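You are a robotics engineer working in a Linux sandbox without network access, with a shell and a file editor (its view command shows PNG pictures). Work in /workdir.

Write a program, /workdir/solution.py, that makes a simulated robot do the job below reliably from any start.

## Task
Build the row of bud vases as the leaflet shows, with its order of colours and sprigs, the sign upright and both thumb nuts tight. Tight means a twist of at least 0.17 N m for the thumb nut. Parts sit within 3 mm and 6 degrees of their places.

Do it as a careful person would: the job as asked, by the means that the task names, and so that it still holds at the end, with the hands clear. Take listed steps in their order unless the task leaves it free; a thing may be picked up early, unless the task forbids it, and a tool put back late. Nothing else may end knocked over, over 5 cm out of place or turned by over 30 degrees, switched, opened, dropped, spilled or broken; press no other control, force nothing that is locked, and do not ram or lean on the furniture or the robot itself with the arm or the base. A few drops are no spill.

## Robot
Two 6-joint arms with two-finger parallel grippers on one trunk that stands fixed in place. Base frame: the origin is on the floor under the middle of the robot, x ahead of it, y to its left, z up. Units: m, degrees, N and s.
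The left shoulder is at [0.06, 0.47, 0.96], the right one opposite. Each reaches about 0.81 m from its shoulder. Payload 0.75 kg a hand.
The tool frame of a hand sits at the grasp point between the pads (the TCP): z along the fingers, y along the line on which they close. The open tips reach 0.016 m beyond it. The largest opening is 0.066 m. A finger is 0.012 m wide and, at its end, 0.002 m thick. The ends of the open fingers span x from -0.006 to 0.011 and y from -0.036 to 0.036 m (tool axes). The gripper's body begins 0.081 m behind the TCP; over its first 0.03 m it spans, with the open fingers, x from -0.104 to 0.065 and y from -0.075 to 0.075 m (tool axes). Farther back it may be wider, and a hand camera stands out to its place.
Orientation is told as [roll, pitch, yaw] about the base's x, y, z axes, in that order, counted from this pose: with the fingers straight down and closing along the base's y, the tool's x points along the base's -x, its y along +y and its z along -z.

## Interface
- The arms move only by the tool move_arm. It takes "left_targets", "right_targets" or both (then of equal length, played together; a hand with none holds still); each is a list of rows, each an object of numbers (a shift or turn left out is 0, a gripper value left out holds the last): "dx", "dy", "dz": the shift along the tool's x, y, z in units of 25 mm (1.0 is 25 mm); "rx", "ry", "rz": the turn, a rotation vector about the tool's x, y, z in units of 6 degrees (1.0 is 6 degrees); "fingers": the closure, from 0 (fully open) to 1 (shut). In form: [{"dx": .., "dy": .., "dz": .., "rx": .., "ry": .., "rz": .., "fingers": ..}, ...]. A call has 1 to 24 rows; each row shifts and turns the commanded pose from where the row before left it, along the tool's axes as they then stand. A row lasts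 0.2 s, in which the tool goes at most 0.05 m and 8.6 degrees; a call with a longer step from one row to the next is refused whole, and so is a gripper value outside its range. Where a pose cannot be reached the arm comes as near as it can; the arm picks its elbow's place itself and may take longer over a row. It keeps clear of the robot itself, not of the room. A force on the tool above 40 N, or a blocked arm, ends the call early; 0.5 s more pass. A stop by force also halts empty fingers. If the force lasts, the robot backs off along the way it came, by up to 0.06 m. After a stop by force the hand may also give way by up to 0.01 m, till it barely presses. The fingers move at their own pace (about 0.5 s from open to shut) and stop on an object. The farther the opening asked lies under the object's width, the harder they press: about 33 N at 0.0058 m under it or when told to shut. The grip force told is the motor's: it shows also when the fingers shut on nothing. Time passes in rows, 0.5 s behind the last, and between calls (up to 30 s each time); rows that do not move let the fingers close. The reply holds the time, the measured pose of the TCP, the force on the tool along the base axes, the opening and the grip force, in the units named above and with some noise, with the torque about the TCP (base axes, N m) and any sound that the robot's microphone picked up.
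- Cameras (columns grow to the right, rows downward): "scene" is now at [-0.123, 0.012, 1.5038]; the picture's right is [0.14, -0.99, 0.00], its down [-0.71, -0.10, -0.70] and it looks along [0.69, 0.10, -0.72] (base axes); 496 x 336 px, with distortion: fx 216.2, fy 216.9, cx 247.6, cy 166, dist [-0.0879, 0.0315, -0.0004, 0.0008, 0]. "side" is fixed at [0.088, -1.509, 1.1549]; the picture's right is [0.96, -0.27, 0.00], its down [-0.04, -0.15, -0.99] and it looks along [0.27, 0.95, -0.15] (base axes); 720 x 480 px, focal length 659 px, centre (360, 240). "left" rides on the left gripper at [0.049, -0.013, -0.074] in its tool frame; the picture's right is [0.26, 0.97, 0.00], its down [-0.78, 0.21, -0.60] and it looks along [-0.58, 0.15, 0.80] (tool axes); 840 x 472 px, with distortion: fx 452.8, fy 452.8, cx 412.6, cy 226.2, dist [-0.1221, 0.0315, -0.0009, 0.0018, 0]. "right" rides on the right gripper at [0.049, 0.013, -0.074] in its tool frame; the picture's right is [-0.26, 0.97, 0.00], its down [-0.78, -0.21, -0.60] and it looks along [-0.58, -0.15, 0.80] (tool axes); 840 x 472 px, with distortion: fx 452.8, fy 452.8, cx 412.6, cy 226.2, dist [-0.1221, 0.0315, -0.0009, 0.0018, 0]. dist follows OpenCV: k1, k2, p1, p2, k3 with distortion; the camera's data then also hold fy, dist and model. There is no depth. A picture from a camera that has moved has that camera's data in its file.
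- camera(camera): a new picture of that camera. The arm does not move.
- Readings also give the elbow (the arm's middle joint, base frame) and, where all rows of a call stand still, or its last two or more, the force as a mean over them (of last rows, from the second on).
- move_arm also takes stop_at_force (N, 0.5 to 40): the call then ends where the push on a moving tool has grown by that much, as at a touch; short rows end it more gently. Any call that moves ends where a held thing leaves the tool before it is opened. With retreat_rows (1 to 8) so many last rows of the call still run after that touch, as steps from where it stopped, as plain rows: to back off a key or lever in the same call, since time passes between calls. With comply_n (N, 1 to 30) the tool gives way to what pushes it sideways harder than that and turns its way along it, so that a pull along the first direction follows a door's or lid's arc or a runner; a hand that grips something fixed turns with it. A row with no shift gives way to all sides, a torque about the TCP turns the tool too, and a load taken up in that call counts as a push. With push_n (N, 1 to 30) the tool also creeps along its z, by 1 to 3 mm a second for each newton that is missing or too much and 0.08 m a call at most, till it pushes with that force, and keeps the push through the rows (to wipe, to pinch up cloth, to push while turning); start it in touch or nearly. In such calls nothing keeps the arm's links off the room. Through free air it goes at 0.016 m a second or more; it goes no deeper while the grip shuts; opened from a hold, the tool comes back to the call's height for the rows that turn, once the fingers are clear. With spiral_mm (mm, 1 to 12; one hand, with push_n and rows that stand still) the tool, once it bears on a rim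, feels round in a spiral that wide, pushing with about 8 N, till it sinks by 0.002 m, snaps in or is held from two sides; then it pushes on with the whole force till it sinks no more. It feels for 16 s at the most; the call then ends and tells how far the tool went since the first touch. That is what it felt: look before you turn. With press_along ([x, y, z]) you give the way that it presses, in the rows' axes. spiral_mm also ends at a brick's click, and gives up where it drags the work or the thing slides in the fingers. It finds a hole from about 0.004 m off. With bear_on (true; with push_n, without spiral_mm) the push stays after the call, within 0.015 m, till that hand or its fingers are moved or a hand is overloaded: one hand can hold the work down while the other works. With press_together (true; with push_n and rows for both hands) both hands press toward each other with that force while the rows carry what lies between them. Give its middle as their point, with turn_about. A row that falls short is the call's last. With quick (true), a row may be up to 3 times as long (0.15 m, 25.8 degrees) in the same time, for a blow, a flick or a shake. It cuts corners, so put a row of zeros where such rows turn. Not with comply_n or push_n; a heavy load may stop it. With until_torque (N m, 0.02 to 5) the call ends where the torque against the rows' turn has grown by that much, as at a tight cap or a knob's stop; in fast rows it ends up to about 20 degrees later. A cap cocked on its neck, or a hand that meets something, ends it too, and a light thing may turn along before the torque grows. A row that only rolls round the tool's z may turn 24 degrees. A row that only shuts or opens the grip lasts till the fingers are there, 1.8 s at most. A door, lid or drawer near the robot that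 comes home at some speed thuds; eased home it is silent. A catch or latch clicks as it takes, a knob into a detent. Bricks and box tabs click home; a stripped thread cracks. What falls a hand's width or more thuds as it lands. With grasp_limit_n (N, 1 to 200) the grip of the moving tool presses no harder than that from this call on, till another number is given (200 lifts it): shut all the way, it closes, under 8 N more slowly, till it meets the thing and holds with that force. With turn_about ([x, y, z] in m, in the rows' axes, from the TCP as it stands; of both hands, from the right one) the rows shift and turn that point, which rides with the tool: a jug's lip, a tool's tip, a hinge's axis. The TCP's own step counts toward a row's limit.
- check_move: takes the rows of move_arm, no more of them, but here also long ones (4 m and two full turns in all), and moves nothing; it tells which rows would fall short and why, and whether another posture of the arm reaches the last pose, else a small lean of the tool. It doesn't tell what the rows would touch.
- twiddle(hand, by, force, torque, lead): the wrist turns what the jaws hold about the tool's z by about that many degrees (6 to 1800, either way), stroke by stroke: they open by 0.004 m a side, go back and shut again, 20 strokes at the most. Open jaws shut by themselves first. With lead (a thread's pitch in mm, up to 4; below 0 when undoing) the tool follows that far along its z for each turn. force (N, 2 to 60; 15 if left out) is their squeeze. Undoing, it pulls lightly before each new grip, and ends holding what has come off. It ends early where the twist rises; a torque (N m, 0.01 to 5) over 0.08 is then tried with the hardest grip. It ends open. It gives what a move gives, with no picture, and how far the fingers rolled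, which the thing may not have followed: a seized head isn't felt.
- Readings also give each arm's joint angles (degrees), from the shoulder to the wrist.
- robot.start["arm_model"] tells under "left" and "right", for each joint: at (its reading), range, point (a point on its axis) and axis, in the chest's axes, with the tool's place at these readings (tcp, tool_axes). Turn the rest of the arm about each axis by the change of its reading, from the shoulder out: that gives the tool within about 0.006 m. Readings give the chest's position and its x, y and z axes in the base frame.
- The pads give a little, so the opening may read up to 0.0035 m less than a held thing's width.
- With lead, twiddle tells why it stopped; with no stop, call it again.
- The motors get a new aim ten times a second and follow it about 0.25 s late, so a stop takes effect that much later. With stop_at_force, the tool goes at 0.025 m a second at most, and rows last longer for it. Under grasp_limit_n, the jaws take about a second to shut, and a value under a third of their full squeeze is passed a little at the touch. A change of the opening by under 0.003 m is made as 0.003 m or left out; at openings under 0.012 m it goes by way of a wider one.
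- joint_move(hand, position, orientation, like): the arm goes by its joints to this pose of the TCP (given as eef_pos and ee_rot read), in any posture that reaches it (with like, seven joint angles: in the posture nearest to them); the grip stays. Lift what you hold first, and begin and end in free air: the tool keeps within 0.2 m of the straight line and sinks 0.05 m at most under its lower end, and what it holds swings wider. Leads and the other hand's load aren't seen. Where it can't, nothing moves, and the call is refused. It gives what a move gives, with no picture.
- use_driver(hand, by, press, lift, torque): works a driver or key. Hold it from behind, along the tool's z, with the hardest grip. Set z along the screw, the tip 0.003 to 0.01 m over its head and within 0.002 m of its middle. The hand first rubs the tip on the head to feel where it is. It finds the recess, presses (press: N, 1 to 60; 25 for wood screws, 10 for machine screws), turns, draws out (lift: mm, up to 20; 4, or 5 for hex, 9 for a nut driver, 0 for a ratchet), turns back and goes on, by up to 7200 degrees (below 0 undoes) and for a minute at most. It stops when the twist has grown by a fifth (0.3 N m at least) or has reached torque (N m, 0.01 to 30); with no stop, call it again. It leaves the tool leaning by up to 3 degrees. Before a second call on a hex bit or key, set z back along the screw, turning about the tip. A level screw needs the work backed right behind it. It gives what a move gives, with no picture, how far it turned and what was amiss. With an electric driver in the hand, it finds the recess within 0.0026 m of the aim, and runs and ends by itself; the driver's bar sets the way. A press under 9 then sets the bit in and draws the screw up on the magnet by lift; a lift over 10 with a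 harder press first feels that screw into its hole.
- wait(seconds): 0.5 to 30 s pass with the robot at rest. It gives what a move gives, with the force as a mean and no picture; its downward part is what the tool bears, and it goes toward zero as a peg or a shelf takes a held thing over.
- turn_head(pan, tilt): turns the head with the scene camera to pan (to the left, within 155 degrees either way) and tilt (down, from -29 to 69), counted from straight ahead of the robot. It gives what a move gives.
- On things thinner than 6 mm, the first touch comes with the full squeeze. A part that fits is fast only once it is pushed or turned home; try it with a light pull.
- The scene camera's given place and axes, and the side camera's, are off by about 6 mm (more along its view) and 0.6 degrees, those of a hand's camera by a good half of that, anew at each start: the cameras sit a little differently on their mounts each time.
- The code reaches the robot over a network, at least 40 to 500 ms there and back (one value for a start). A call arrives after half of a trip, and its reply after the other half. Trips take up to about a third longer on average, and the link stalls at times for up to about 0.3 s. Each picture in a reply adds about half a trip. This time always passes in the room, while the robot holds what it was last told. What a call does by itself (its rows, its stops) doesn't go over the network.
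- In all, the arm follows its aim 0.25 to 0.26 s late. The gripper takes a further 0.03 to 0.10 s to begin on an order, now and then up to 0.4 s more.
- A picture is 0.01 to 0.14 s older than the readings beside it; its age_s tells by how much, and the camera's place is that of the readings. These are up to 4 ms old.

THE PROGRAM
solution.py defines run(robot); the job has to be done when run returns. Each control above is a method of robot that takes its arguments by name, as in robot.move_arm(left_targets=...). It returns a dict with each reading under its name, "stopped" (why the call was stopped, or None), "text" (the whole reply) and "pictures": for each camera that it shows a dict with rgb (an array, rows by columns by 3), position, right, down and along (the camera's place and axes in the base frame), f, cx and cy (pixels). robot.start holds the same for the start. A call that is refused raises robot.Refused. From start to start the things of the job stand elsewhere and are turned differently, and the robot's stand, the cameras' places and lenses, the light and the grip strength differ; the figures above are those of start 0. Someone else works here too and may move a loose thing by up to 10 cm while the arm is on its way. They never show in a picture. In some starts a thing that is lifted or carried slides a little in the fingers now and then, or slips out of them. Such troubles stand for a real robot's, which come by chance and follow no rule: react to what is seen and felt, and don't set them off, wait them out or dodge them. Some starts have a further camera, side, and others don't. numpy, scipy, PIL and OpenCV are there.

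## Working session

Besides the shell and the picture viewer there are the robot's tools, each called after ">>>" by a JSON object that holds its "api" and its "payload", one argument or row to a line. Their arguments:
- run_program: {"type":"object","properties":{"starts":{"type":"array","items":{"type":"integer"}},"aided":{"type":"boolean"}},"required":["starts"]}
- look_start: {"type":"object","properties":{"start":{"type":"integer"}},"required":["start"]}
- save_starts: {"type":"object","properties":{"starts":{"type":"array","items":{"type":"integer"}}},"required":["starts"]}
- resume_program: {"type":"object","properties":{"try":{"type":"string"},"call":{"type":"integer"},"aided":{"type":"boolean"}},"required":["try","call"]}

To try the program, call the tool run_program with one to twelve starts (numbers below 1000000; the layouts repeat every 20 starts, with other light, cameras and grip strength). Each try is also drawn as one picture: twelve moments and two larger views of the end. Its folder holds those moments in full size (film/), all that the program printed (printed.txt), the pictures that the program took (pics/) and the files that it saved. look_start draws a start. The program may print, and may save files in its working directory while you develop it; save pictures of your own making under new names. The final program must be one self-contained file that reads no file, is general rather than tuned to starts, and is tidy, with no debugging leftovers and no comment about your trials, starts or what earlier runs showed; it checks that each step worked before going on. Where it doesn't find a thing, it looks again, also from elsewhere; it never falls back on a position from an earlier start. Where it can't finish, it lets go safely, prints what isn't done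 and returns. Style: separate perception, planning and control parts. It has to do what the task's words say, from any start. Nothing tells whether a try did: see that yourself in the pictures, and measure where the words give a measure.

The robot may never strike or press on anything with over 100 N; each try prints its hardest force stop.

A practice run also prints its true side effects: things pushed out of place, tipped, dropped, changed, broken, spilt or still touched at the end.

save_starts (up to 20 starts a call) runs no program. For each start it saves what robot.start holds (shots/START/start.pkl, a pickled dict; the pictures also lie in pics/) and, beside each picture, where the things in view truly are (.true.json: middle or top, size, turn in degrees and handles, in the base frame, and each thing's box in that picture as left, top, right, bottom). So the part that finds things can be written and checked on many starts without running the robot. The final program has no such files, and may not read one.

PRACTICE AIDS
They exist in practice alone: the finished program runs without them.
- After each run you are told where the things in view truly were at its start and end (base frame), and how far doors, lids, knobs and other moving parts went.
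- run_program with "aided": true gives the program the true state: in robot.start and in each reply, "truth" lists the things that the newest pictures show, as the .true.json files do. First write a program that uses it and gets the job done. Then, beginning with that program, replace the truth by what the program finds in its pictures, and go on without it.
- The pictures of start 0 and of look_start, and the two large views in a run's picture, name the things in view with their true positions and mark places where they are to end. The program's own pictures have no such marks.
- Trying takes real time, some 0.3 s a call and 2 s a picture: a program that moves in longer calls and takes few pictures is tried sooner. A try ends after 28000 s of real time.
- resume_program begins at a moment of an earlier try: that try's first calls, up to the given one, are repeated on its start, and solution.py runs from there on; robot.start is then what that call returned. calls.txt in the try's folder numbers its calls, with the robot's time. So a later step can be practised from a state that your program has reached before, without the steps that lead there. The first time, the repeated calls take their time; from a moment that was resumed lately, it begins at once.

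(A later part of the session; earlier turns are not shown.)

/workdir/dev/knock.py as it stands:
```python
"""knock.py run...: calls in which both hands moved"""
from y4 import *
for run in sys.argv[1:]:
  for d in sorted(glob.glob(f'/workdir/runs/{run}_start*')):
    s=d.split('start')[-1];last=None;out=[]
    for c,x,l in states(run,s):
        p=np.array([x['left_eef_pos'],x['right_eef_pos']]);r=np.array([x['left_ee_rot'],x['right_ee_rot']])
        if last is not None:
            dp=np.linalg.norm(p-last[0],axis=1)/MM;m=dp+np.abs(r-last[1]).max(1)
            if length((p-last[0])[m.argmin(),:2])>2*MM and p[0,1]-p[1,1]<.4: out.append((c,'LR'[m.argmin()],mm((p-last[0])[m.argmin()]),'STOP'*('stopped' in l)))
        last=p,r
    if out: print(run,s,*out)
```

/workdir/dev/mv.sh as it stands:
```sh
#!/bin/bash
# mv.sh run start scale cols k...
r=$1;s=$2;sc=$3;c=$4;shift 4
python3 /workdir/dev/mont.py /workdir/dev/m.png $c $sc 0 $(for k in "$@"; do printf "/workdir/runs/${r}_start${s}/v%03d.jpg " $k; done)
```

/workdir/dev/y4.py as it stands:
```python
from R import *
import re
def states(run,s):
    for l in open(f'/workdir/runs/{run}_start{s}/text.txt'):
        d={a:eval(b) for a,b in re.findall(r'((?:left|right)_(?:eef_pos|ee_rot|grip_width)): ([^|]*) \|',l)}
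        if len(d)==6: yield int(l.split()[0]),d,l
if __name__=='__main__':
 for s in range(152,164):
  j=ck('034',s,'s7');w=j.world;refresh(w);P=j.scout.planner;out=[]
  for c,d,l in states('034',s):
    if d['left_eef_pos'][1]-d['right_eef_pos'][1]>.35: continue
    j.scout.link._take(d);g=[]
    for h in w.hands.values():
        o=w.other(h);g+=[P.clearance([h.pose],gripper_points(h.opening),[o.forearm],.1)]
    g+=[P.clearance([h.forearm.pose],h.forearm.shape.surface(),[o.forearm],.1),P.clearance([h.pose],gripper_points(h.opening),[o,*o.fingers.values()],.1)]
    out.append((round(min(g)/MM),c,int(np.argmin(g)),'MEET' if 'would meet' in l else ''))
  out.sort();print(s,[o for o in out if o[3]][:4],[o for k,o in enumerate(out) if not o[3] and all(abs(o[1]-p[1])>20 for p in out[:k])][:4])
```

>>> {"api": "run_program", "payload": {
  "starts": [164,165,166,167,168,169,170,171,172,173,174,175]
}}

```text
start 164: the program ran to its end; ended at 2096 s after 829 calls; force stops 0; side effects: none; picture: runs/035_start164/film.png
truly, at the start (base frame, m): vase stand base middle [0.457, 0.022, 0.761], turned -90.0 degrees; square post middle [0.492, -0.243, 0.799], turned -90.0 degrees; square post middle [0.492, -0.323, 0.799], turned -90.0 degrees; red bud vase middle [0.582, 0.277, 0.796], turned -90.0 degrees; money plant sprig middle [0.656, -0.235, 0.835], turned -90.0 degrees; orange bud vase middle [0.497, 0.277, 0.796], turned -40.0 degrees; yellow silk flower middle [0.58, -0.231, 0.824], turned -90.0 degrees; white bud vase middle [0.582, 0.342, 0.796], turned 10.0 degrees; money plant sprig middle [0.656, -0.295, 0.835], turned -90.0 degrees; green bud vase middle [0.497, 0.407, 0.796], turned 60.0 degrees; yellow silk flower middle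 [0.58, -0.291, 0.824], turned -90.0 degrees; blue bud vase middle [0.582, 0.407, 0.796], turned 110.0 degrees; money plant sprig middle [0.656, -0.355, 0.835], turned -90.0 degrees; purple bud vase middle [0.497, 0.342, 0.796], turned 160.0 degrees; yellow silk flower middle [0.58, -0.351, 0.824], turned -90.0 degrees; neck rail middle [0.587, 0.022, 0.768], turned -90.0 degrees
truly, at the end (base frame, m): vase stand base middle [0.457, 0.023, 0.761], turned -90.0 degrees; square post middle [0.47, 0.2, 0.805], turned 87.0 degrees; square post middle [0.469, -0.154, 0.805], turned -92.0 degrees; red bud vase middle [0.469, 0.158, 0.811], turned -134.0 degrees; money plant sprig middle [0.476, -0.064, 0.856], turned -54.0 degrees; orange bud vase middle [0.469, 0.104, 0.811], turned -60.0 degrees; yellow silk flower middle [0.468, -0.114, 0.845], turned -68.0 degrees; white bud vase middle [0.47, 0.05, 0.811], turned -37.0 degrees; money plant sprig middle [0.474, 0.043, 0.855], turned -86.0 degrees; green bud vase middle [0.469, -0.003, 0.811], turned 50.0 degrees; yellow silk flower middle [0.471, -0.005, 0.845], turned 157.0 degrees; blue bud vase middle [0.469, -0.059, 0.811], turned 97.0 degrees; money plant sprig middle [0.468, 0.151, 0.856], turned -131.0 degrees; purple bud vase middle [0.47, -0.112, 0.811], turned -171.0 degrees; yellow silk flower middle [0.468, 0.102, 0.845], turned -163.0 degrees; neck rail middle [0.469, 0.022, 0.843], turned -90.0 degrees
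a nut is tight: it took 0.26 N m
a nut is tight: it took 0.26 N m
done

start 165: the program ran to its end; ended at 2540 s after 1014 calls; force stops 0; side effects: none; picture: runs/035_start165/film.png
truly, at the start (base frame, m): vase stand base middle [0.457, 0.022, 0.761], turned -90.0 degrees; square post middle [0.492, -0.243, 0.799], turned -90.0 degrees; square post middle [0.492, -0.323, 0.799], turned -90.0 degrees; red bud vase middle [0.582, 0.277, 0.796], turned -90.0 degrees; money plant sprig middle [0.656, -0.235, 0.835], turned -90.0 degrees; orange bud vase middle [0.497, 0.277, 0.796], turned -40.0 degrees; yellow silk flower middle [0.58, -0.231, 0.824], turned -90.0 degrees; white bud vase middle [0.582, 0.342, 0.796], turned 10.0 degrees; money plant sprig middle [0.656, -0.295, 0.835], turned -90.0 degrees; green bud vase middle [0.497, 0.407, 0.796], turned 60.0 degrees; yellow silk flower middle [0.58, -0.291, 0.824], turned -90.0 degrees; blue bud vase middle [0.582, 0.407, 0.796], turned 110.0 degrees; money plant sprig middle [0.656, -0.355, 0.835], turned -90.0 degrees; purple bud vase middle [0.497, 0.342, 0.796], turned 160.0 degrees; yellow silk flower middle [0.58, -0.351, 0.824], turned -90.0 degrees; neck rail middle [0.587, 0.022, 0.768], turned -90.0 degrees
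truly, at the end (base frame, m): vase stand base middle [0.455, 0.024, 0.761], turned -90.0 degrees; square post middle [0.467, 0.201, 0.805], turned 89.0 degrees; square post middle [0.467, -0.154, 0.805], turned -92.0 degrees; red bud vase middle [0.467, 0.158, 0.811], turned -116.0 degrees; money plant sprig middle [0.469, -0.057, 0.856], turned -57.0 degrees; orange bud vase middle [0.467, 0.105, 0.811], turned -68.0 degrees; yellow silk flower middle [0.466, -0.109, 0.845], turned -69.0 degrees; white bud vase middle [0.467, 0.05, 0.811], turned -22.0 degrees; money plant sprig middle [0.47, 0.043, 0.856], turned -90.0 degrees; green bud vase middle [0.467, -0.004, 0.811], turned -34.0 degrees; yellow silk flower middle [0.464, -0.003, 0.845], turned 159.0 degrees; blue bud vase middle [0.466, -0.057, 0.811], turned 5.0 degrees; money plant sprig middle [0.466, 0.151, 0.856], turned -129.0 degrees; purple bud vase middle [0.467, -0.112, 0.811], turned 69.0 degrees; yellow silk flower middle [0.464, 0.103, 0.845], turned -164.0 degrees; neck rail middle [0.466, 0.023, 0.843], turned -90.0 degrees
tighten the right nut: the nut is not tight, and is seen 0.7 mm above the rail
a nut is tight: it took 0.22 N m
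a nut is tight: it took 0.24 N m
done

start 166: the program ran to its end; ended at 2264 s after 997 calls; force stops 0; side effects: none; picture: runs/035_start166/film.png
truly, at the start (base frame, m): vase stand base middle [0.457, 0.022, 0.761], turned -90.0 degrees; square post middle [0.492, -0.243, 0.799], turned -90.0 degrees; square post middle [0.492, -0.323, 0.799], turned -90.0 degrees; red bud vase middle [0.582, 0.277, 0.796], turned -90.0 degrees; money plant sprig middle [0.656, -0.235, 0.835], turned -90.0 degrees; orange bud vase middle [0.497, 0.277, 0.796], turned -40.0 degrees; yellow silk flower middle [0.58, -0.231, 0.824], turned -90.0 degrees; white bud vase middle [0.582, 0.342, 0.796], turned 10.0 degrees; money plant sprig middle [0.656, -0.295, 0.835], turned -90.0 degrees; green bud vase middle [0.497, 0.407, 0.796], turned 60.0 degrees; yellow silk flower middle [0.58, -0.291, 0.824], turned -90.0 degrees; blue bud vase middle [0.582, 0.407, 0.796], turned 110.0 degrees; money plant sprig middle [0.656, -0.355, 0.835], turned -90.0 degrees; purple bud vase middle [0.497, 0.342, 0.796], turned 160.0 degrees; yellow silk flower middle [0.58, -0.351, 0.824], turned -90.0 degrees; neck rail middle [0.587, 0.022, 0.768], turned -90.0 degrees
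truly, at the end (base frame, m): vase stand base middle [0.459, 0.022, 0.761], turned -90.0 degrees; square post middle [0.471, 0.199, 0.805], turned 88.0 degrees; square post middle [0.471, -0.155, 0.805], turned -92.0 degrees; red bud vase middle [0.47, 0.156, 0.811], turned -130.0 degrees; money plant sprig middle [0.474, -0.066, 0.856], turned -59.0 degrees; orange bud vase middle [0.471, 0.103, 0.811], turned -68.0 degrees; yellow silk flower middle [0.473, -0.115, 0.845], turned -69.0 degrees; white bud vase middle [0.471, 0.049, 0.811], turned -38.0 degrees; money plant sprig middle [0.472, 0.041, 0.856], turned -90.0 degrees; green bud vase middle [0.472, -0.005, 0.811], turned -36.0 degrees; yellow silk flower middle [0.474, -0.007, 0.845], turned 160.0 degrees; blue bud vase middle [0.471, -0.059, 0.811], turned -7.0 degrees; money plant sprig middle [0.47, 0.15, 0.856], turned -137.0 degrees; purple bud vase middle [0.471, -0.114, 0.811], turned 49.0 degrees; yellow silk flower middle [0.473, 0.102, 0.845], turned -168.0 degrees; neck rail middle [0.471, 0.022, 0.843], turned -90.0 degrees
place the purple vase: stopped in row 6 (left hand): the held thing left the tool
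start the left nut: stopped in row 6 (left hand): the held thing left the tool
start the left nut: stopped in row 6 (right hand): the held thing left the tool
a nut is tight: it took 0.26 N m
a nut is tight: it took 0.24 N m
done

start 167: the program ran to its end; ended at 2107 s after 956 calls; force stops 0; side effects: none; picture: runs/035_start167/film.png
truly, at the start (base frame, m): vase stand base middle [0.457, 0.022, 0.761], turned -90.0 degrees; square post middle [0.492, -0.243, 0.799], turned -90.0 degrees; square post middle [0.492, -0.323, 0.799], turned -90.0 degrees; red bud vase middle [0.582, 0.277, 0.796], turned -90.0 degrees; money plant sprig middle [0.656, -0.235, 0.835], turned -90.0 degrees; orange bud vase middle [0.497, 0.277, 0.796], turned -40.0 degrees; yellow silk flower middle [0.58, -0.231, 0.824], turned -90.0 degrees; white bud vase middle [0.582, 0.342, 0.796], turned 10.0 degrees; money plant sprig middle [0.656, -0.295, 0.835], turned -90.0 degrees; green bud vase middle [0.497, 0.407, 0.796], turned 60.0 degrees; yellow silk flower middle [0.58, -0.291, 0.824], turned -90.0 degrees; blue bud vase middle [0.582, 0.407, 0.796], turned 110.0 degrees; money plant sprig middle [0.656, -0.355, 0.835], turned -90.0 degrees; purple bud vase middle [0.497, 0.342, 0.796], turned 160.0 degrees; yellow silk flower middle [0.58, -0.351, 0.824], turned -90.0 degrees; neck rail middle [0.587, 0.022, 0.768], turned -90.0 degrees
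truly, at the end (base frame, m): vase stand base middle [0.457, 0.022, 0.761], turned -90.0 degrees; square post middle [0.47, 0.199, 0.805], turned 87.0 degrees; square post middle [0.468, -0.155, 0.805], turned -92.0 degrees; red bud vase middle [0.47, 0.157, 0.811], turned -106.0 degrees; money plant sprig middle [0.463, -0.063, 0.856], turned 176.0 degrees; orange bud vase middle [0.47, 0.102, 0.811], turned -76.0 degrees; yellow silk flower middle [0.47, -0.116, 0.845], turned -69.0 degrees; white bud vase middle [0.469, 0.05, 0.811], turned -35.0 degrees; money plant sprig middle [0.466, 0.043, 0.856], turned -145.0 degrees; green bud vase middle [0.469, -0.006, 0.811], turned 48.0 degrees; yellow silk flower middle [0.471, -0.008, 0.845], turned 163.0 degrees; blue bud vase middle [0.469, -0.059, 0.811], turned 80.0 degrees; money plant sprig middle [0.471, 0.152, 0.856], turned -133.0 degrees; purple bud vase middle [0.468, -0.114, 0.811], turned -171.0 degrees; yellow silk flower middle [0.471, 0.1, 0.845], turned -169.0 degrees; neck rail middle [0.469, 0.022, 0.843], turned -91.0 degrees
start the right nut: not seen where expected: nut
a nut is tight: it took 0.24 N m
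a nut is tight: it took 0.18 N m
done

start 168: the program ran to its end; ended at 2894 s after 1188 calls; force stops 0; side effects: none; picture: runs/035_start168/film.png
truly, at the start (base frame, m): vase stand base middle [0.457, 0.022, 0.761], turned -90.0 degrees; square post middle [0.492, -0.243, 0.799], turned -90.0 degrees; square post middle [0.492, -0.323, 0.799], turned -90.0 degrees; red bud vase middle [0.582, 0.277, 0.796], turned -90.0 degrees; money plant sprig middle [0.656, -0.235, 0.835], turned -90.0 degrees; orange bud vase middle [0.497, 0.277, 0.796], turned -40.0 degrees; yellow silk flower middle [0.58, -0.231, 0.824], turned -90.0 degrees; white bud vase middle [0.582, 0.342, 0.796], turned 10.0 degrees; money plant sprig middle [0.656, -0.295, 0.835], turned -90.0 degrees; green bud vase middle [0.497, 0.407, 0.796], turned 60.0 degrees; yellow silk flower middle [0.58, -0.291, 0.824], turned -90.0 degrees; blue bud vase middle [0.582, 0.407, 0.796], turned 110.0 degrees; money plant sprig middle [0.656, -0.355, 0.835], turned -90.0 degrees; purple bud vase middle [0.497, 0.342, 0.796], turned 160.0 degrees; yellow silk flower middle [0.58, -0.351, 0.824], turned -90.0 degrees; neck rail middle [0.587, 0.022, 0.768], turned -90.0 degrees
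truly, at the end (base frame, m): vase stand base middle [0.456, 0.022, 0.761], turned -90.0 degrees; square post middle [0.469, 0.199, 0.805], turned 87.0 degrees; square post middle [0.468, -0.155, 0.805], turned -92.0 degrees; red bud vase middle [0.469, 0.157, 0.811], turned -130.0 degrees; money plant sprig middle [0.461, -0.062, 0.856], turned 174.0 degrees; orange bud vase middle [0.468, 0.103, 0.811], turned -58.0 degrees; yellow silk flower middle [0.468, -0.111, 0.845], turned -72.0 degrees; white bud vase middle [0.468, 0.049, 0.811], turned -37.0 degrees; money plant sprig middle [0.466, 0.041, 0.856], turned -131.0 degrees; green bud vase middle [0.468, -0.005, 0.811], turned 48.0 degrees; yellow silk flower middle [0.47, -0.007, 0.845], turned 166.0 degrees; blue bud vase middle [0.468, -0.059, 0.811], turned 81.0 degrees; money plant sprig middle [0.467, 0.149, 0.856], turned -132.0 degrees; purple bud vase middle [0.468, -0.114, 0.811], turned -171.0 degrees; yellow silk flower middle [0.468, 0.1, 0.845], turned -170.0 degrees; neck rail middle [0.469, 0.021, 0.843], turned -90.0 degrees
place the sign: the sign did not enter its place
a nut is tight: it took 0.22 N m
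a nut is tight: it took 0.22 N m
done

start 169: the program ran to its end; ended at 2420 s after 928 calls; force stops 0; side effects: none; picture: runs/035_start169/film.png
truly, at the start (base frame, m): vase stand base middle [0.457, 0.022, 0.761], turned -90.0 degrees; square post middle [0.492, -0.243, 0.799], turned -90.0 degrees; square post middle [0.492, -0.323, 0.799], turned -90.0 degrees; red bud vase middle [0.582, 0.277, 0.796], turned -90.0 degrees; money plant sprig middle [0.656, -0.235, 0.835], turned -90.0 degrees; orange bud vase middle [0.497, 0.277, 0.796], turned -40.0 degrees; yellow silk flower middle [0.58, -0.23, 0.824], turned -90.0 degrees; white bud vase middle [0.582, 0.342, 0.796], turned 10.0 degrees; money plant sprig middle [0.656, -0.295, 0.835], turned -90.0 degrees; green bud vase middle [0.497, 0.407, 0.796], turned 60.0 degrees; yellow silk flower middle [0.58, -0.29, 0.824], turned -90.0 degrees; blue bud vase middle [0.582, 0.407, 0.796], turned 110.0 degrees; money plant sprig middle [0.656, -0.355, 0.835], turned -90.0 degrees; purple bud vase middle [0.497, 0.342, 0.796], turned 160.0 degrees; yellow silk flower middle [0.58, -0.35, 0.824], turned -90.0 degrees; neck rail middle [0.587, 0.022, 0.768], turned -90.0 degrees
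truly, at the end (base frame, m): vase stand base middle [0.457, 0.024, 0.761], turned -90.0 degrees; square post middle [0.469, 0.201, 0.805], turned 90.0 degrees; square post middle [0.47, -0.154, 0.805], turned -92.0 degrees; red bud vase middle [0.469, 0.158, 0.811], turned -118.0 degrees; money plant sprig middle [0.465, -0.06, 0.856], turned 168.0 degrees; orange bud vase middle [0.468, 0.105, 0.811], turned -69.0 degrees; yellow silk flower middle [0.472, -0.113, 0.845], turned -72.0 degrees; white bud vase middle [0.47, 0.05, 0.811], turned -20.0 degrees; money plant sprig middle [0.466, 0.043, 0.856], turned -140.0 degrees; green bud vase middle [0.47, -0.003, 0.811], turned -33.0 degrees; yellow silk flower middle [0.471, -0.001, 0.845], turned 169.0 degrees; blue bud vase middle [0.468, -0.057, 0.811], turned 5.0 degrees; money plant sprig middle [0.467, 0.15, 0.856], turned -132.0 degrees; purple bud vase middle [0.47, -0.112, 0.811], turned 70.0 degrees; yellow silk flower middle [0.471, 0.104, 0.845], turned -168.0 degrees; neck rail middle [0.469, 0.024, 0.843], turned -90.0 degrees
start the left nut: not seen where expected: nut
a nut is tight: it took 0.26 N m
a nut is tight: it took 0.2 N m
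done

start 170: the program ran to its end; ended at 2414 s after 958 calls; force stops 0; side effects: none; picture: runs/035_start170/film.png
truly, at the start (base frame, m): vase stand base middle [0.457, 0.022, 0.761], turned -90.0 degrees; square post middle [0.492, -0.243, 0.799], turned -90.0 degrees; square post middle [0.492, -0.323, 0.799], turned -90.0 degrees; red bud vase middle [0.582, 0.277, 0.796], turned -90.0 degrees; money plant sprig middle [0.656, -0.235, 0.835], turned -90.0 degrees; orange bud vase middle [0.497, 0.277, 0.796], turned -40.0 degrees; yellow silk flower middle [0.58, -0.231, 0.824], turned -90.0 degrees; white bud vase middle [0.582, 0.342, 0.796], turned 10.0 degrees; money plant sprig middle [0.656, -0.295, 0.835], turned -90.0 degrees; green bud vase middle [0.497, 0.407, 0.796], turned 60.0 degrees; yellow silk flower middle [0.58, -0.291, 0.824], turned -90.0 degrees; blue bud vase middle [0.582, 0.407, 0.796], turned 110.0 degrees; money plant sprig middle [0.656, -0.355, 0.835], turned -90.0 degrees; purple bud vase middle [0.497, 0.342, 0.796], turned 160.0 degrees; yellow silk flower middle [0.58, -0.351, 0.824], turned -90.0 degrees; neck rail middle [0.587, 0.022, 0.768], turned -90.0 degrees
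truly, at the end (base frame, m): vase stand base middle [0.458, 0.022, 0.761], turned -90.0 degrees; square post middle [0.47, 0.199, 0.805], turned 87.0 degrees; square post middle [0.469, -0.155, 0.805], turned -92.0 degrees; red bud vase middle [0.471, 0.156, 0.811], turned -136.0 degrees; money plant sprig middle [0.478, -0.063, 0.856], turned -51.0 degrees; orange bud vase middle [0.47, 0.103, 0.811], turned -57.0 degrees; yellow silk flower middle [0.47, -0.111, 0.845], turned -71.0 degrees; white bud vase middle [0.471, 0.049, 0.811], turned -37.0 degrees; money plant sprig middle [0.474, 0.041, 0.856], turned -78.0 degrees; green bud vase middle [0.47, -0.005, 0.811], turned -34.0 degrees; yellow silk flower middle [0.471, -0.008, 0.845], turned 161.0 degrees; blue bud vase middle [0.47, -0.06, 0.811], turned 4.0 degrees; money plant sprig middle [0.468, 0.149, 0.856], turned -131.0 degrees; purple bud vase middle [0.47, -0.114, 0.811], turned 41.0 degrees; yellow silk flower middle [0.473, 0.103, 0.845], turned -165.0 degrees; neck rail middle [0.47, 0.022, 0.843], turned -90.0 degrees
start the left nut: not seen where expected: nut
a nut is tight: it took 0.24 N m
a nut is tight: it took 0.26 N m
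done

start 171: the program ran to its end; ended at 2148 s after 970 calls; force stops 0; side effects: none; picture: runs/035_start171/film.png
truly, at the start (base frame, m): vase stand base middle [0.45, 0.024, 0.761], turned -90.0 degrees; square post middle [0.486, -0.241, 0.799], turned -90.0 degrees; square post middle [0.486, -0.321, 0.799], turned -90.0 degrees; red bud vase middle [0.575, 0.279, 0.796], turned -90.0 degrees; money plant sprig middle [0.65, -0.233, 0.835], turned -90.0 degrees; orange bud vase middle [0.49, 0.279, 0.796], turned -40.0 degrees; yellow silk flower middle [0.574, -0.228, 0.824], turned -90.0 degrees; white bud vase middle [0.575, 0.344, 0.796], turned 10.0 degrees; money plant sprig middle [0.65, -0.293, 0.835], turned -90.0 degrees; green bud vase middle [0.49, 0.409, 0.796], turned 60.0 degrees; yellow silk flower middle [0.574, -0.288, 0.824], turned -90.0 degrees; blue bud vase middle [0.575, 0.409, 0.796], turned 110.0 degrees; money plant sprig middle [0.65, -0.353, 0.835], turned -90.0 degrees; purple bud vase middle [0.49, 0.344, 0.796], turned 160.0 degrees; yellow silk flower middle [0.574, -0.348, 0.824], turned -90.0 degrees; neck rail middle [0.58, 0.024, 0.768], turned -90.0 degrees
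truly, at the end (base frame, m): vase stand base middle [0.451, 0.024, 0.761], turned -90.0 degrees; square post middle [0.463, 0.201, 0.805], turned 87.0 degrees; square post middle [0.463, -0.153, 0.805], turned -91.0 degrees; red bud vase middle [0.464, 0.159, 0.811], turned -118.0 degrees; money plant sprig middle [0.469, -0.063, 0.856], turned -56.0 degrees; orange bud vase middle [0.464, 0.105, 0.811], turned -58.0 degrees; yellow silk flower middle [0.462, -0.114, 0.845], turned -65.0 degrees; white bud vase middle [0.464, 0.051, 0.811], turned -21.0 degrees; money plant sprig middle [0.461, 0.047, 0.856], turned -91.0 degrees; green bud vase middle [0.463, -0.003, 0.811], turned 67.0 degrees; yellow silk flower middle [0.465, -0.004, 0.845], turned 165.0 degrees; blue bud vase middle [0.463, -0.057, 0.811], turned 80.0 degrees; money plant sprig middle [0.462, 0.152, 0.856], turned -134.0 degrees; purple bud vase middle [0.463, -0.111, 0.811], turned 158.0 degrees; yellow silk flower middle [0.466, 0.105, 0.845], turned -172.0 degrees; neck rail middle [0.463, 0.023, 0.843], turned -90.0 degrees
a nut is tight: it took 0.24 N m
a nut is tight: it took 0.24 N m
done

start 172: the program ran to its end; ended at 2000 s after 876 calls; force stops 0; side effects: none; picture: runs/035_start172/film.png
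truly, at the start (base frame, m): vase stand base middle [0.448, 0.025, 0.761], turned -90.0 degrees; square post middle [0.483, -0.24, 0.799], turned -90.0 degrees; square post middle [0.483, -0.32, 0.799], turned -90.0 degrees; red bud vase middle [0.573, 0.28, 0.796], turned -90.0 degrees; money plant sprig middle [0.646, -0.233, 0.835], turned -90.0 degrees; orange bud vase middle [0.488, 0.28, 0.796], turned -40.0 degrees; yellow silk flower middle [0.571, -0.228, 0.824], turned -90.0 degrees; white bud vase middle [0.573, 0.345, 0.796], turned 10.0 degrees; money plant sprig middle [0.646, -0.293, 0.835], turned -90.0 degrees; green bud vase middle [0.488, 0.41, 0.796], turned 60.0 degrees; yellow silk flower middle [0.571, -0.288, 0.824], turned -90.0 degrees; blue bud vase middle [0.573, 0.41, 0.796], turned 110.0 degrees; money plant sprig middle [0.646, -0.353, 0.835], turned -90.0 degrees; purple bud vase middle [0.488, 0.345, 0.796], turned 160.0 degrees; yellow silk flower middle [0.571, -0.348, 0.824], turned -90.0 degrees; neck rail middle [0.578, 0.025, 0.768], turned -90.0 degrees
truly, at the end (base frame, m): vase stand base middle [0.447, 0.023, 0.761], turned -90.0 degrees; square post middle [0.459, 0.201, 0.805], turned 88.0 degrees; square post middle [0.458, -0.154, 0.805], turned -92.0 degrees; red bud vase middle [0.459, 0.158, 0.811], turned -135.0 degrees; money plant sprig middle [0.464, -0.064, 0.856], turned -54.0 degrees; orange bud vase middle [0.46, 0.104, 0.811], turned -72.0 degrees; yellow silk flower middle [0.46, -0.113, 0.845], turned -70.0 degrees; white bud vase middle [0.459, 0.05, 0.811], turned -35.0 degrees; money plant sprig middle [0.464, 0.048, 0.856], turned -79.0 degrees; green bud vase middle [0.458, -0.004, 0.811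], turned 52.0 degrees; yellow silk flower middle [0.46, -0.006, 0.845], turned 160.0 degrees; blue bud vase middle [0.458, -0.058, 0.811], turned 82.0 degrees; money plant sprig middle [0.457, 0.15, 0.856], turned -132.0 degrees; purple bud vase middle [0.458, -0.112, 0.811], turned 159.0 degrees; yellow silk flower middle [0.462, 0.103, 0.845], turned -174.0 degrees; neck rail middle [0.459, 0.023, 0.843], turned -90.0 degrees
a nut is tight: it took 0.26 N m
a nut is tight: it took 0.24 N m
done

start 173: the program ran to its end; ended at 2478 s after 941 calls; force stops 0; side effects: none; picture: runs/035_start173/film.png
truly, at the start (base frame, m): vase stand base middle [0.457, 0.022, 0.761], turned -90.0 degrees; square post middle [0.492, -0.243, 0.799], turned -90.0 degrees; square post middle [0.492, -0.323, 0.799], turned -90.0 degrees; red bud vase middle [0.582, 0.277, 0.796], turned -90.0 degrees; money plant sprig middle [0.656, -0.235, 0.835], turned -90.0 degrees; orange bud vase middle [0.497, 0.277, 0.796], turned -40.0 degrees; yellow silk flower middle [0.58, -0.231, 0.824], turned -90.0 degrees; white bud vase middle [0.582, 0.342, 0.796], turned 10.0 degrees; money plant sprig middle [0.656, -0.295, 0.835], turned -90.0 degrees; green bud vase middle [0.497, 0.407, 0.796], turned 60.0 degrees; yellow silk flower middle [0.58, -0.291, 0.824], turned -90.0 degrees; blue bud vase middle [0.582, 0.407, 0.796], turned 110.0 degrees; money plant sprig middle [0.656, -0.355, 0.835], turned -90.0 degrees; purple bud vase middle [0.497, 0.342, 0.796], turned 160.0 degrees; yellow silk flower middle [0.58, -0.351, 0.824], turned -90.0 degrees; neck rail middle [0.587, 0.022, 0.768], turned -90.0 degrees
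truly, at the end (base frame, m): vase stand base middle [0.456, 0.022, 0.761], turned -90.0 degrees; square post middle [0.468, 0.199, 0.805], turned 88.0 degrees; square post middle [0.467, -0.155, 0.805], turned -91.0 degrees; red bud vase middle [0.469, 0.157, 0.811], turned -110.0 degrees; money plant sprig middle [0.459, -0.061, 0.856], turned 172.0 degrees; orange bud vase middle [0.468, 0.103, 0.811], turned -72.0 degrees; yellow silk flower middle [0.467, -0.116, 0.845], turned -69.0 degrees; white bud vase middle [0.467, 0.049, 0.811], turned -22.0 degrees; money plant sprig middle [0.465, 0.042, 0.856], turned -143.0 degrees; green bud vase middle [0.467, -0.005, 0.811], turned 50.0 degrees; yellow silk flower middle [0.47, -0.005, 0.845], turned 166.0 degrees; blue bud vase middle [0.467, -0.059, 0.811], turned 81.0 degrees; money plant sprig middle [0.465, 0.149, 0.856], turned -136.0 degrees; purple bud vase middle [0.467, -0.113, 0.811], turned -171.0 degrees; yellow silk flower middle [0.465, 0.102, 0.845], turned -173.0 degrees; neck rail middle [0.469, 0.021, 0.843], turned -90.0 degrees
start the left nut: not seen where expected: nut
a nut is tight: it took 0.22 N m
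a nut is tight: it took 0.26 N m
done

start 174: the program ran to its end; ended at 4679 s after 1375 calls; force stops 0; side effects: none; picture: runs/035_start174/film.png
truly, at the start (base frame, m): vase stand base middle [0.457, 0.022, 0.761], turned -90.0 degrees; square post middle [0.492, -0.243, 0.799], turned -90.0 degrees; square post middle [0.492, -0.323, 0.799], turned -90.0 degrees; red bud vase middle [0.582, 0.277, 0.796], turned -90.0 degrees; money plant sprig middle [0.656, -0.235, 0.835], turned -90.0 degrees; orange bud vase middle [0.497, 0.277, 0.796], turned -40.0 degrees; yellow silk flower middle [0.58, -0.231, 0.824], turned -90.0 degrees; white bud vase middle [0.582, 0.342, 0.796], turned 10.0 degrees; money plant sprig middle [0.656, -0.295, 0.835], turned -90.0 degrees; green bud vase middle [0.497, 0.407, 0.796], turned 60.0 degrees; yellow silk flower middle [0.58, -0.291, 0.824], turned -90.0 degrees; blue bud vase middle [0.582, 0.407, 0.796], turned 110.0 degrees; money plant sprig middle [0.656, -0.355, 0.835], turned -90.0 degrees; purple bud vase middle [0.497, 0.342, 0.796], turned 160.0 degrees; yellow silk flower middle [0.58, -0.351, 0.824], turned -90.0 degrees; neck rail middle [0.587, 0.022, 0.768], turned -90.0 degrees
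truly, at the end (base frame, m): vase stand base middle [0.457, 0.022, 0.761], turned -90.0 degrees; square post middle [0.469, 0.199, 0.805], turned 90.0 degrees; square post middle [0.469, -0.155, 0.805], turned -90.0 degrees; red bud vase middle [0.468, 0.156, 0.811], turned -118.0 degrees; money plant sprig middle [0.656, -0.235, 0.835], turned -90.0 degrees; orange bud vase middle [0.469, 0.102, 0.811], turned -60.0 degrees; yellow silk flower middle [0.58, -0.23, 0.824], turned -90.0 degrees; white bud vase middle [0.469, 0.048, 0.811], turned -35.0 degrees; money plant sprig middle [0.656, -0.295, 0.835], turned -90.0 degrees; green bud vase middle [0.468, -0.005, 0.811], turned -35.0 degrees; yellow silk flower middle [0.58, -0.29, 0.824], turned -90.0 degrees; blue bud vase middle [0.468, -0.059, 0.811], turned 20.0 degrees; money plant sprig middle [0.656, -0.355, 0.835], turned -90.0 degrees; purple bud vase middle [0.468, -0.113, 0.811], turned 40.0 degrees; yellow silk flower middle [0.58, -0.35, 0.824], turned -90.0 degrees; neck rail middle [0.469, 0.021, 0.843], turned -90.0 degrees
start the right nut: the fingers did not close on the nut
start the right nut: not seen where expected: nut
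start the right nut: the nut is nowhere to be seen
start the right nut: the nut is nowhere to be seen
start the right nut: the nut is nowhere to be seen
start the right nut: the nut is nowhere to be seen
start the right nut: the nut is nowhere to be seen
start the right nut: the nut is nowhere to be seen
start the right nut: the nut is nowhere to be seen
NOT DONE: start the right nut; tighten the right nut; tighten the left nut; place the money plant sprig; place the money plant sprig; place the money plant sprig; place the flower sprig; place the flower sprig; place the flower sprig; check the whole

start 175: the program ran to its end; ended at 2120 s after 936 calls; force stops 0; side effects: none; picture: runs/035_start175/film.png
truly, at the start (base frame, m): vase stand base middle [0.457, 0.022, 0.761], turned -90.0 degrees; square post middle [0.492, -0.243, 0.799], turned -90.0 degrees; square post middle [0.492, -0.323, 0.799], turned -90.0 degrees; red bud vase middle [0.582, 0.277, 0.796], turned -90.0 degrees; money plant sprig middle [0.656, -0.235, 0.835], turned -90.0 degrees; orange bud vase middle [0.497, 0.277, 0.796], turned -40.0 degrees; yellow silk flower middle [0.58, -0.231, 0.824], turned -90.0 degrees; white bud vase middle [0.582, 0.342, 0.796], turned 10.0 degrees; money plant sprig middle [0.656, -0.295, 0.835], turned -90.0 degrees; green bud vase middle [0.497, 0.407, 0.796], turned 60.0 degrees; yellow silk flower middle [0.58, -0.291, 0.824], turned -90.0 degrees; blue bud vase middle [0.582, 0.407, 0.796], turned 110.0 degrees; money plant sprig middle [0.656, -0.355, 0.835], turned -90.0 degrees; purple bud vase middle [0.497, 0.342, 0.796], turned 160.0 degrees; yellow silk flower middle [0.58, -0.351, 0.824], turned -90.0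 degrees; neck rail middle [0.587, 0.022, 0.768], turned -90.0 degrees
truly, at the end (base frame, m): vase stand base middle [0.456, 0.022, 0.761], turned -90.0 degrees; square post middle [0.468, 0.199, 0.805], turned 87.0 degrees; square post middle [0.468, -0.155, 0.805], turned -92.0 degrees; red bud vase middle [0.468, 0.157, 0.811], turned -113.0 degrees; money plant sprig middle [0.475, -0.063, 0.856], turned -52.0 degrees; orange bud vase middle [0.467, 0.103, 0.811], turned -68.0 degrees; yellow silk flower middle [0.47, -0.112, 0.845], turned -68.0 degrees; white bud vase middle [0.468, 0.049, 0.811], turned -49.0 degrees; money plant sprig middle [0.471, 0.041, 0.856], turned -82.0 degrees; green bud vase middle [0.468, -0.005, 0.811], turned -31.0 degrees; yellow silk flower middle [0.471, -0.006, 0.845], turned 165.0 degrees; blue bud vase middle [0.468, -0.059, 0.811], turned 5.0 degrees; money plant sprig middle [0.463, 0.15, 0.856], turned -139.0 degrees; purple bud vase middle [0.467, -0.113, 0.811], turned 40.0 degrees; yellow silk flower middle [0.468, 0.105, 0.845], turned -168.0 degrees; neck rail middle [0.469, 0.021, 0.843], turned -90.0 degrees
start the left nut: not seen where expected: nut
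a nut is tight: it took 0.22 N m
a nut is tight: it took 0.24 N m
done
```

```bash
cd /workdir/dev; python3 knock.py 035; cat ../runs/035*/text.txt | grep -cE "leant|out of reach"; grep -A60 '^== s10' ../runs/035_start174/log.txt | cut -c1-170 | head -80
```

```text
035 167 (256, 'L', '(1.0 1.9 -2.2)', '')
0
== s10 call 419 t 1019.2
nut right tilt 0 (-1.9 -0.5 9.5) (419.5 -319.9 748.0) 
  v114 #424 r 
  v115 #426 r 
  v116 #428 r 
   hold 0.0224 (-1.3 0.0 -0.4)(0.0 0.0 0.1) nut:112,75,51 post:0,0,50
  v117 #430 r 
   hold 0.0224 (-1.4 -0.1 -0.3)(0.0 -0.0 0.1) nut:113,76,48 post:0,0,50
  v118 #433 r 
   hold 0.0224 (-1.4 -0.1 -0.3)(0.1 0.1 0.1) nut:113,77,55 post:15,28,50
  v119 #436 l 
   hold 0.0224 (-1.4 -0.1 -0.3)(0.1 0.1 0.1) nut:9,87,50 post:48,64,23
   at (3.5 0.5)
  v120 #440 r 
   hold 0.0224 (-1.4 -0.0 -0.3)(0.1 -0.2 0.1) nut:111,78,54 post:15,57,62
   in (1.1 2.1)
   on stud (1.1 0.5)
  v121 #448 r nut:170,27,35
   stroke (6.0 0.0) (1.5 -0.2 19.9) 0.0 rail (12.4 -0.7 88.8)(-0.0 0.0 -0.1)
SETBACK start the right nut the fingers did not close on the nut 452
== x452 call 452 t 1114.8
  v122 #456 r nut:125,11,24
LOST [('nut', Evidence(samples=125, edges=0.11421470572712532, colour=0.24244112717720373))]
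SETBACK start the right nut not seen where expected: nut 456
== x456 call 456 t 1128.3
  v123 #459 r 
  v124 #464 l 
  v125 #469 r 
  v126 #471 r 
  v127 #474 r 
  v128 #476 r 
examined nut (430.2 -154.7 789.0)(0.3 180.0 -0.0) [(124, 0.49, 0.71, 0.0), (111, 0.47, 0.68, 0.0), (124, 0.47, 0.79, 0.0)]
  v129 #478 r 
  v130 #481 r nut:76,32,77
  v131 #484 r 
  v132 #486 r nut:90,39,75
examined nut (430.1 -154.9 789.0)(0.3 180.0 -0.0) [(123, 0.5, 0.71, 0.0), (110, 0.47, 0.68, 0.0), (122, 0.49, 0.79, 0.0)]
  v133 #488 r 
  v134 #490 r 
  v135 #493 r nut:83,35,62
  v136 #495 r nut:91,32,76
examined nut (430.1 -154.9 789.0)(0.3 180.0 -0.0) [(122, 0.48, 0.71, 0.0), (110, 0.47, 0.65, 0.0), (120, 0.43, 0.76, 0.0)]
  v137 #498 r 
  v138 #500 r 
  v139 #503 r 
  v140 #505 r nut:65,25,44
examined nut (518.5 -193.1 759.2)(-100.7 41.9 100.7) [(11, 0.7, 0.5, -0.1), (60, 0.27, 0.48, 0.46), (61, 0.2, 0.46, 0.43)]
  v141 #511 l 
  v142 #517 r 
  v143 #519 r 
  v144 #522 r 
  v145 #524 r 
examined nut (429.7 -155.1 789.1)(0.3 180.0 -0.0) [(120, 0.49, 0.72, 0.0), (111, 0.49, 0.68, 0.0), (125, 0.44, 0.77, 0.0)]
  v146 #529 l 
  v147 #534 r 
  v148 #537 r nut:82,31,68
  v149 #539 r nut:92,38,70
examined nut (429.7 -155.0 789.1)(0.3 180.0 -0.0) [(120, 0.46, 0.72, 0.0), (110, 0.49, 0.69, 0.0), (121, 0.46, 0.79, 0.0)]
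  v150 #542 r 
  v151 #545 r 
  v152 #548 r nut:98,30,47
```

```bash
cd /workdir/dev && ./mv.sh 035 174 0.6 3 120 121 122 126 127 128; awk '$1>=437&&$1<=452' ../runs/035_start174/text.txt | grep -oE '^[0-9]+ [a-z_]+|right_(eef_pos|force|grip_width|wrist_torque): [^|]*|sound[^|]*' | paste -s | sed -E 's/\t([0-9]+ )/\n\1/g; s/right_//g'; cat ../src/h_eyes.py
```

```text
437 move_arm	eef_pos: [0.4687, -0.1577, 0.8761] 	force: [3.0, 1.9, 2.3] 	wrist_torque: [-0.04, 0.15, 0.11] 	grip_width: 0.0224 
438 move_arm	eef_pos: [0.4693, -0.1573, 0.8734] 	force: [4.1, 3.3, 7.0] 	wrist_torque: [-0.06, 0.1, 0.07] 	grip_width: 0.0224 
439 move_arm	eef_pos: [0.4699, -0.1571, 0.8733] 	force: [10.4, 7.6, 5.7] 	wrist_torque: [-0.03, 0.13, 0.01] 	grip_width: 0.0224 
440 camera
441 move_arm	eef_pos: [0.4693, -0.1572, 0.8733] 	force: [6.0, 5.1, 3.4] 	wrist_torque: [-0.02, 0.14, 0.03] 	grip_width: 0.0224 
442 move_arm	eef_pos: [0.469, -0.1573, 0.8733] 	force: [6.0, 4.3, 3.2] 	wrist_torque: [0.0, 0.11, 0.03] 	grip_width: 0.0224 
443 move_arm	eef_pos: [0.4694, -0.1579, 0.8737] 	force: [-11.8, -8.5, 2.6] 	wrist_torque: [-0.02, -0.17, -0.05] 	grip_width: 0.0224 
444 move_arm	eef_pos: [0.4725, -0.1599, 0.8735] 	force: [-1.6, -1.4, 4.3] 	wrist_torque: [0.07, 0.11, 0.11] 	grip_width: 0.0224 
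445 move_arm	eef_pos: [0.4723, -0.1599, 0.8737] 	force: [-3.9, -3.2, 5.0] 	wrist_torque: [0.01, -0.04, 0.1] 	grip_width: 0.0224 
446 move_arm	eef_pos: [0.4722, -0.16, 0.8738] 	force: [0.8, 0.3, -1.1] 	wrist_torque: [0.09, 0.03, -0.01] 	grip_width: 0.0354 
447 move_arm	eef_pos: [0.4726, -0.1602, 0.874] 	force: [-0.9, -0.6, -1.2] 	wrist_torque: [0.05, 0.05, -0.09] 	grip_width: 0.0354 
448 camera
449 move_arm	eef_pos: [0.4687, -0.1576, 0.8729] 	force: [12.8, 10.0, -1.3] 	wrist_torque: [-0.11, 0.03, 0.12] 	grip_width: 0.0354 
450 move_arm	eef_pos: [0.4678, -0.1587, 0.8729] 	force: [12.5, 10.0, -1.5] 	wrist_torque: [-0.13, -0.01, 0.03] 	grip_width: 0.0354 
451 move_arm	eef_pos: [0.4678, -0.159, 0.8732] 	force: [0.2, -0.6, -1.4] 	wrist_torque: [0.1, 0.02, 0.02] 	grip_width: 0.0 
452 move_arm	eef_pos: [0.4678, -0.1592, 0.8734] 	force: [-0.5, -1.5, -1.6] 	wrist_torque: [0.13, -0.03, -0.03] 	grip_width: 0.0361 
# =====================================================================================
# Perception: looking at the scene
# =====================================================================================

def rockings(part):
    """Spreads of a part that may have shifted on its support, and leaned over, by a little."""
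    return [spread((by, by, 0.1), by * MM / max(part.shape.size, 0.04) / DEG) for by in (2, 5)]


def loose_doubt(part, shift):
    """The spread of a part just found; a sprig may be propped up on something."""
    turn = max(4, 0.2 / part.shape.size)
    return spread(6, 5) if part.kind == "sprig" else sliding(shift / MM, turn)


class Eyes:
    def __init__(self, link, world):
        self.link, self.world = link, world

    def look(self, hand, at_fingers=False):
        for sprig in self.world.sprigs:  # they stand loosely, and their lean drifts
            self.world.unsettle(sprig, spread(0, (0.12, 0.12, 0)))
        view = View(self.world, hand.camera, self.link.picture(hand.side))
        if at_fingers:
            view.fit(list(hand.fingers.values()))
        view.mask(hand.fingers.values())
        view.mask(self.world.other(hand).solids, 3 * MM)
        view.fit_all()
        return view

    def track(self, hand):
        """A look that also follows the tray or the base, if it has been nudged."""
        view = self.look(hand)
        for carrier in (self.world.tray, self.world.base):
            riders = [body for body in self.world.riders(carrier) if body.kind != "sprig"]
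            if sum(view.evidence[body].samples for body in riders) > 150 and view.agreement(riders) < 0.5:
                view.refit(carrier, (sliding(3, 0.7), sliding(12, 2)), gain=0.2)
                log("TRACK", carrier.name, d6(difference(carrier.local, np.eye(4))), view.agreement(riders))
        return view

    def find_tray(self):
        world = self.world
        view = View(world, world.scene_camera, self.link.picture("scene"))
        attitudes = [level_pose(0, 0, 0, yaw) for yaw in around(12 * DEG, 3 * DEG)]
        places = lattice(np.arange(0.35, 0.75, 0.012), around(0.2, 0.012), np.arange(0.69, 0.82, 0.03))
        if view.search(world.tray, None, attitudes, places, spread(100, (0, 0, 5))):
            view.balance_colours()
        return view

    def expect_in_racks(self):
        world, racks = self.world, self.world.racks
        for post, y in zip(world.posts, (40, -40)):
            world.put(post, racks["post rack"], pose(Y * y * MM), spread((0.7, 0.7, 0.1), (1, 1, 2)))
        world.put(world.sign, racks["sign rack"], np.eye(4), spread((0.5, 0.7, 0.1), (0.2, 1.5, 0.7)))
        world.put(world.rail, racks["rail rack"], pose(Z * REST_HEIGHT * MM), sliding(1.5, 0.5))
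        rack = racks["sprig rack"]
        for sprig, (x, y) in zip(world.sprigs, lattice((35, -35), (-60, 0, 60))):
            world.put(sprig, rack, level_pose(x * MM, y * MM, 0),
                      spread((0.8, 0.8, 0.1), (2.5, 2.5, 0)), rack.at(x, y, 25))

    def find(self, view, part, upright=False):
        """Searches a picture for a part that rests on the tray or the table."""
        world, step = self.world, 0.008 if part.kind in ("base", "rail") else 0.003
        view.mask([twin for twin in world.things() if twin.name == part.name and twin is not part])
        places = lattice(np.arange(-0.34, 0.2, step), around(0.55 - part.shape.size, step), (0,))
        pixels = view.pixels(carry(world.tray.pose, places + Z * part.shape.middle / 2))
        places = places[view.picture.shows(pixels)]
        if not upright:
            places[:, 2] = world.top_under(places, part)
        return view.search(part, world.tray, attitudes(part, upright), places,
                           loose_doubt(part, 2 * step), 4 if upright else 10)

    def decide(self, views, part):
        """Of the ways in which a loose part may rest, takes the one that suits all views best."""
        world, tray = self.world, self.world.tray
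        reach = around(part.shape.size / 2, part.shape.size / 14)
        places = carry(part.local, part.shape.middle) + lattice(reach, reach, (0,))
        places[:, 2] = world.top_under(places, part)
        rivals = [found for view in views
                  for found in view.likely_poses(part, tray.pose, attitudes(part), places, 6)]
        before = world.state()

        def outcome(found, doubt, handicap=0.0):
            world.restore(before)
            world.put(part, tray, inverse(tray.pose) @ found, doubt, pose(carry(found, part.shape.middle)))
            for view in views + views:
                view.fit([part], sweep=False)
            merit = np.mean([view.merit(part) for view in views])
            log("      rival", round(merit, 2), mm(part.middle), np.round(part.pose[:3, 2], 2), np.round([view.overlap(part) for view in views], 2))
            return merit - handicap, part.pose, world.state(), [dict(view.evidence) for view in views]

        flat = max((outcome(found, loose_doubt(part, 3 * MM)) for found in (part.pose, *rivals)),
                   key=itemgetter(0))
        _, _, state, evidence = max(flat, outcome(flat[1], spread(3, 6), 0.04), key=itemgetter(0))
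        world.restore(state)
        for view, own in zip(views, evidence):
            view.evidence = own
```

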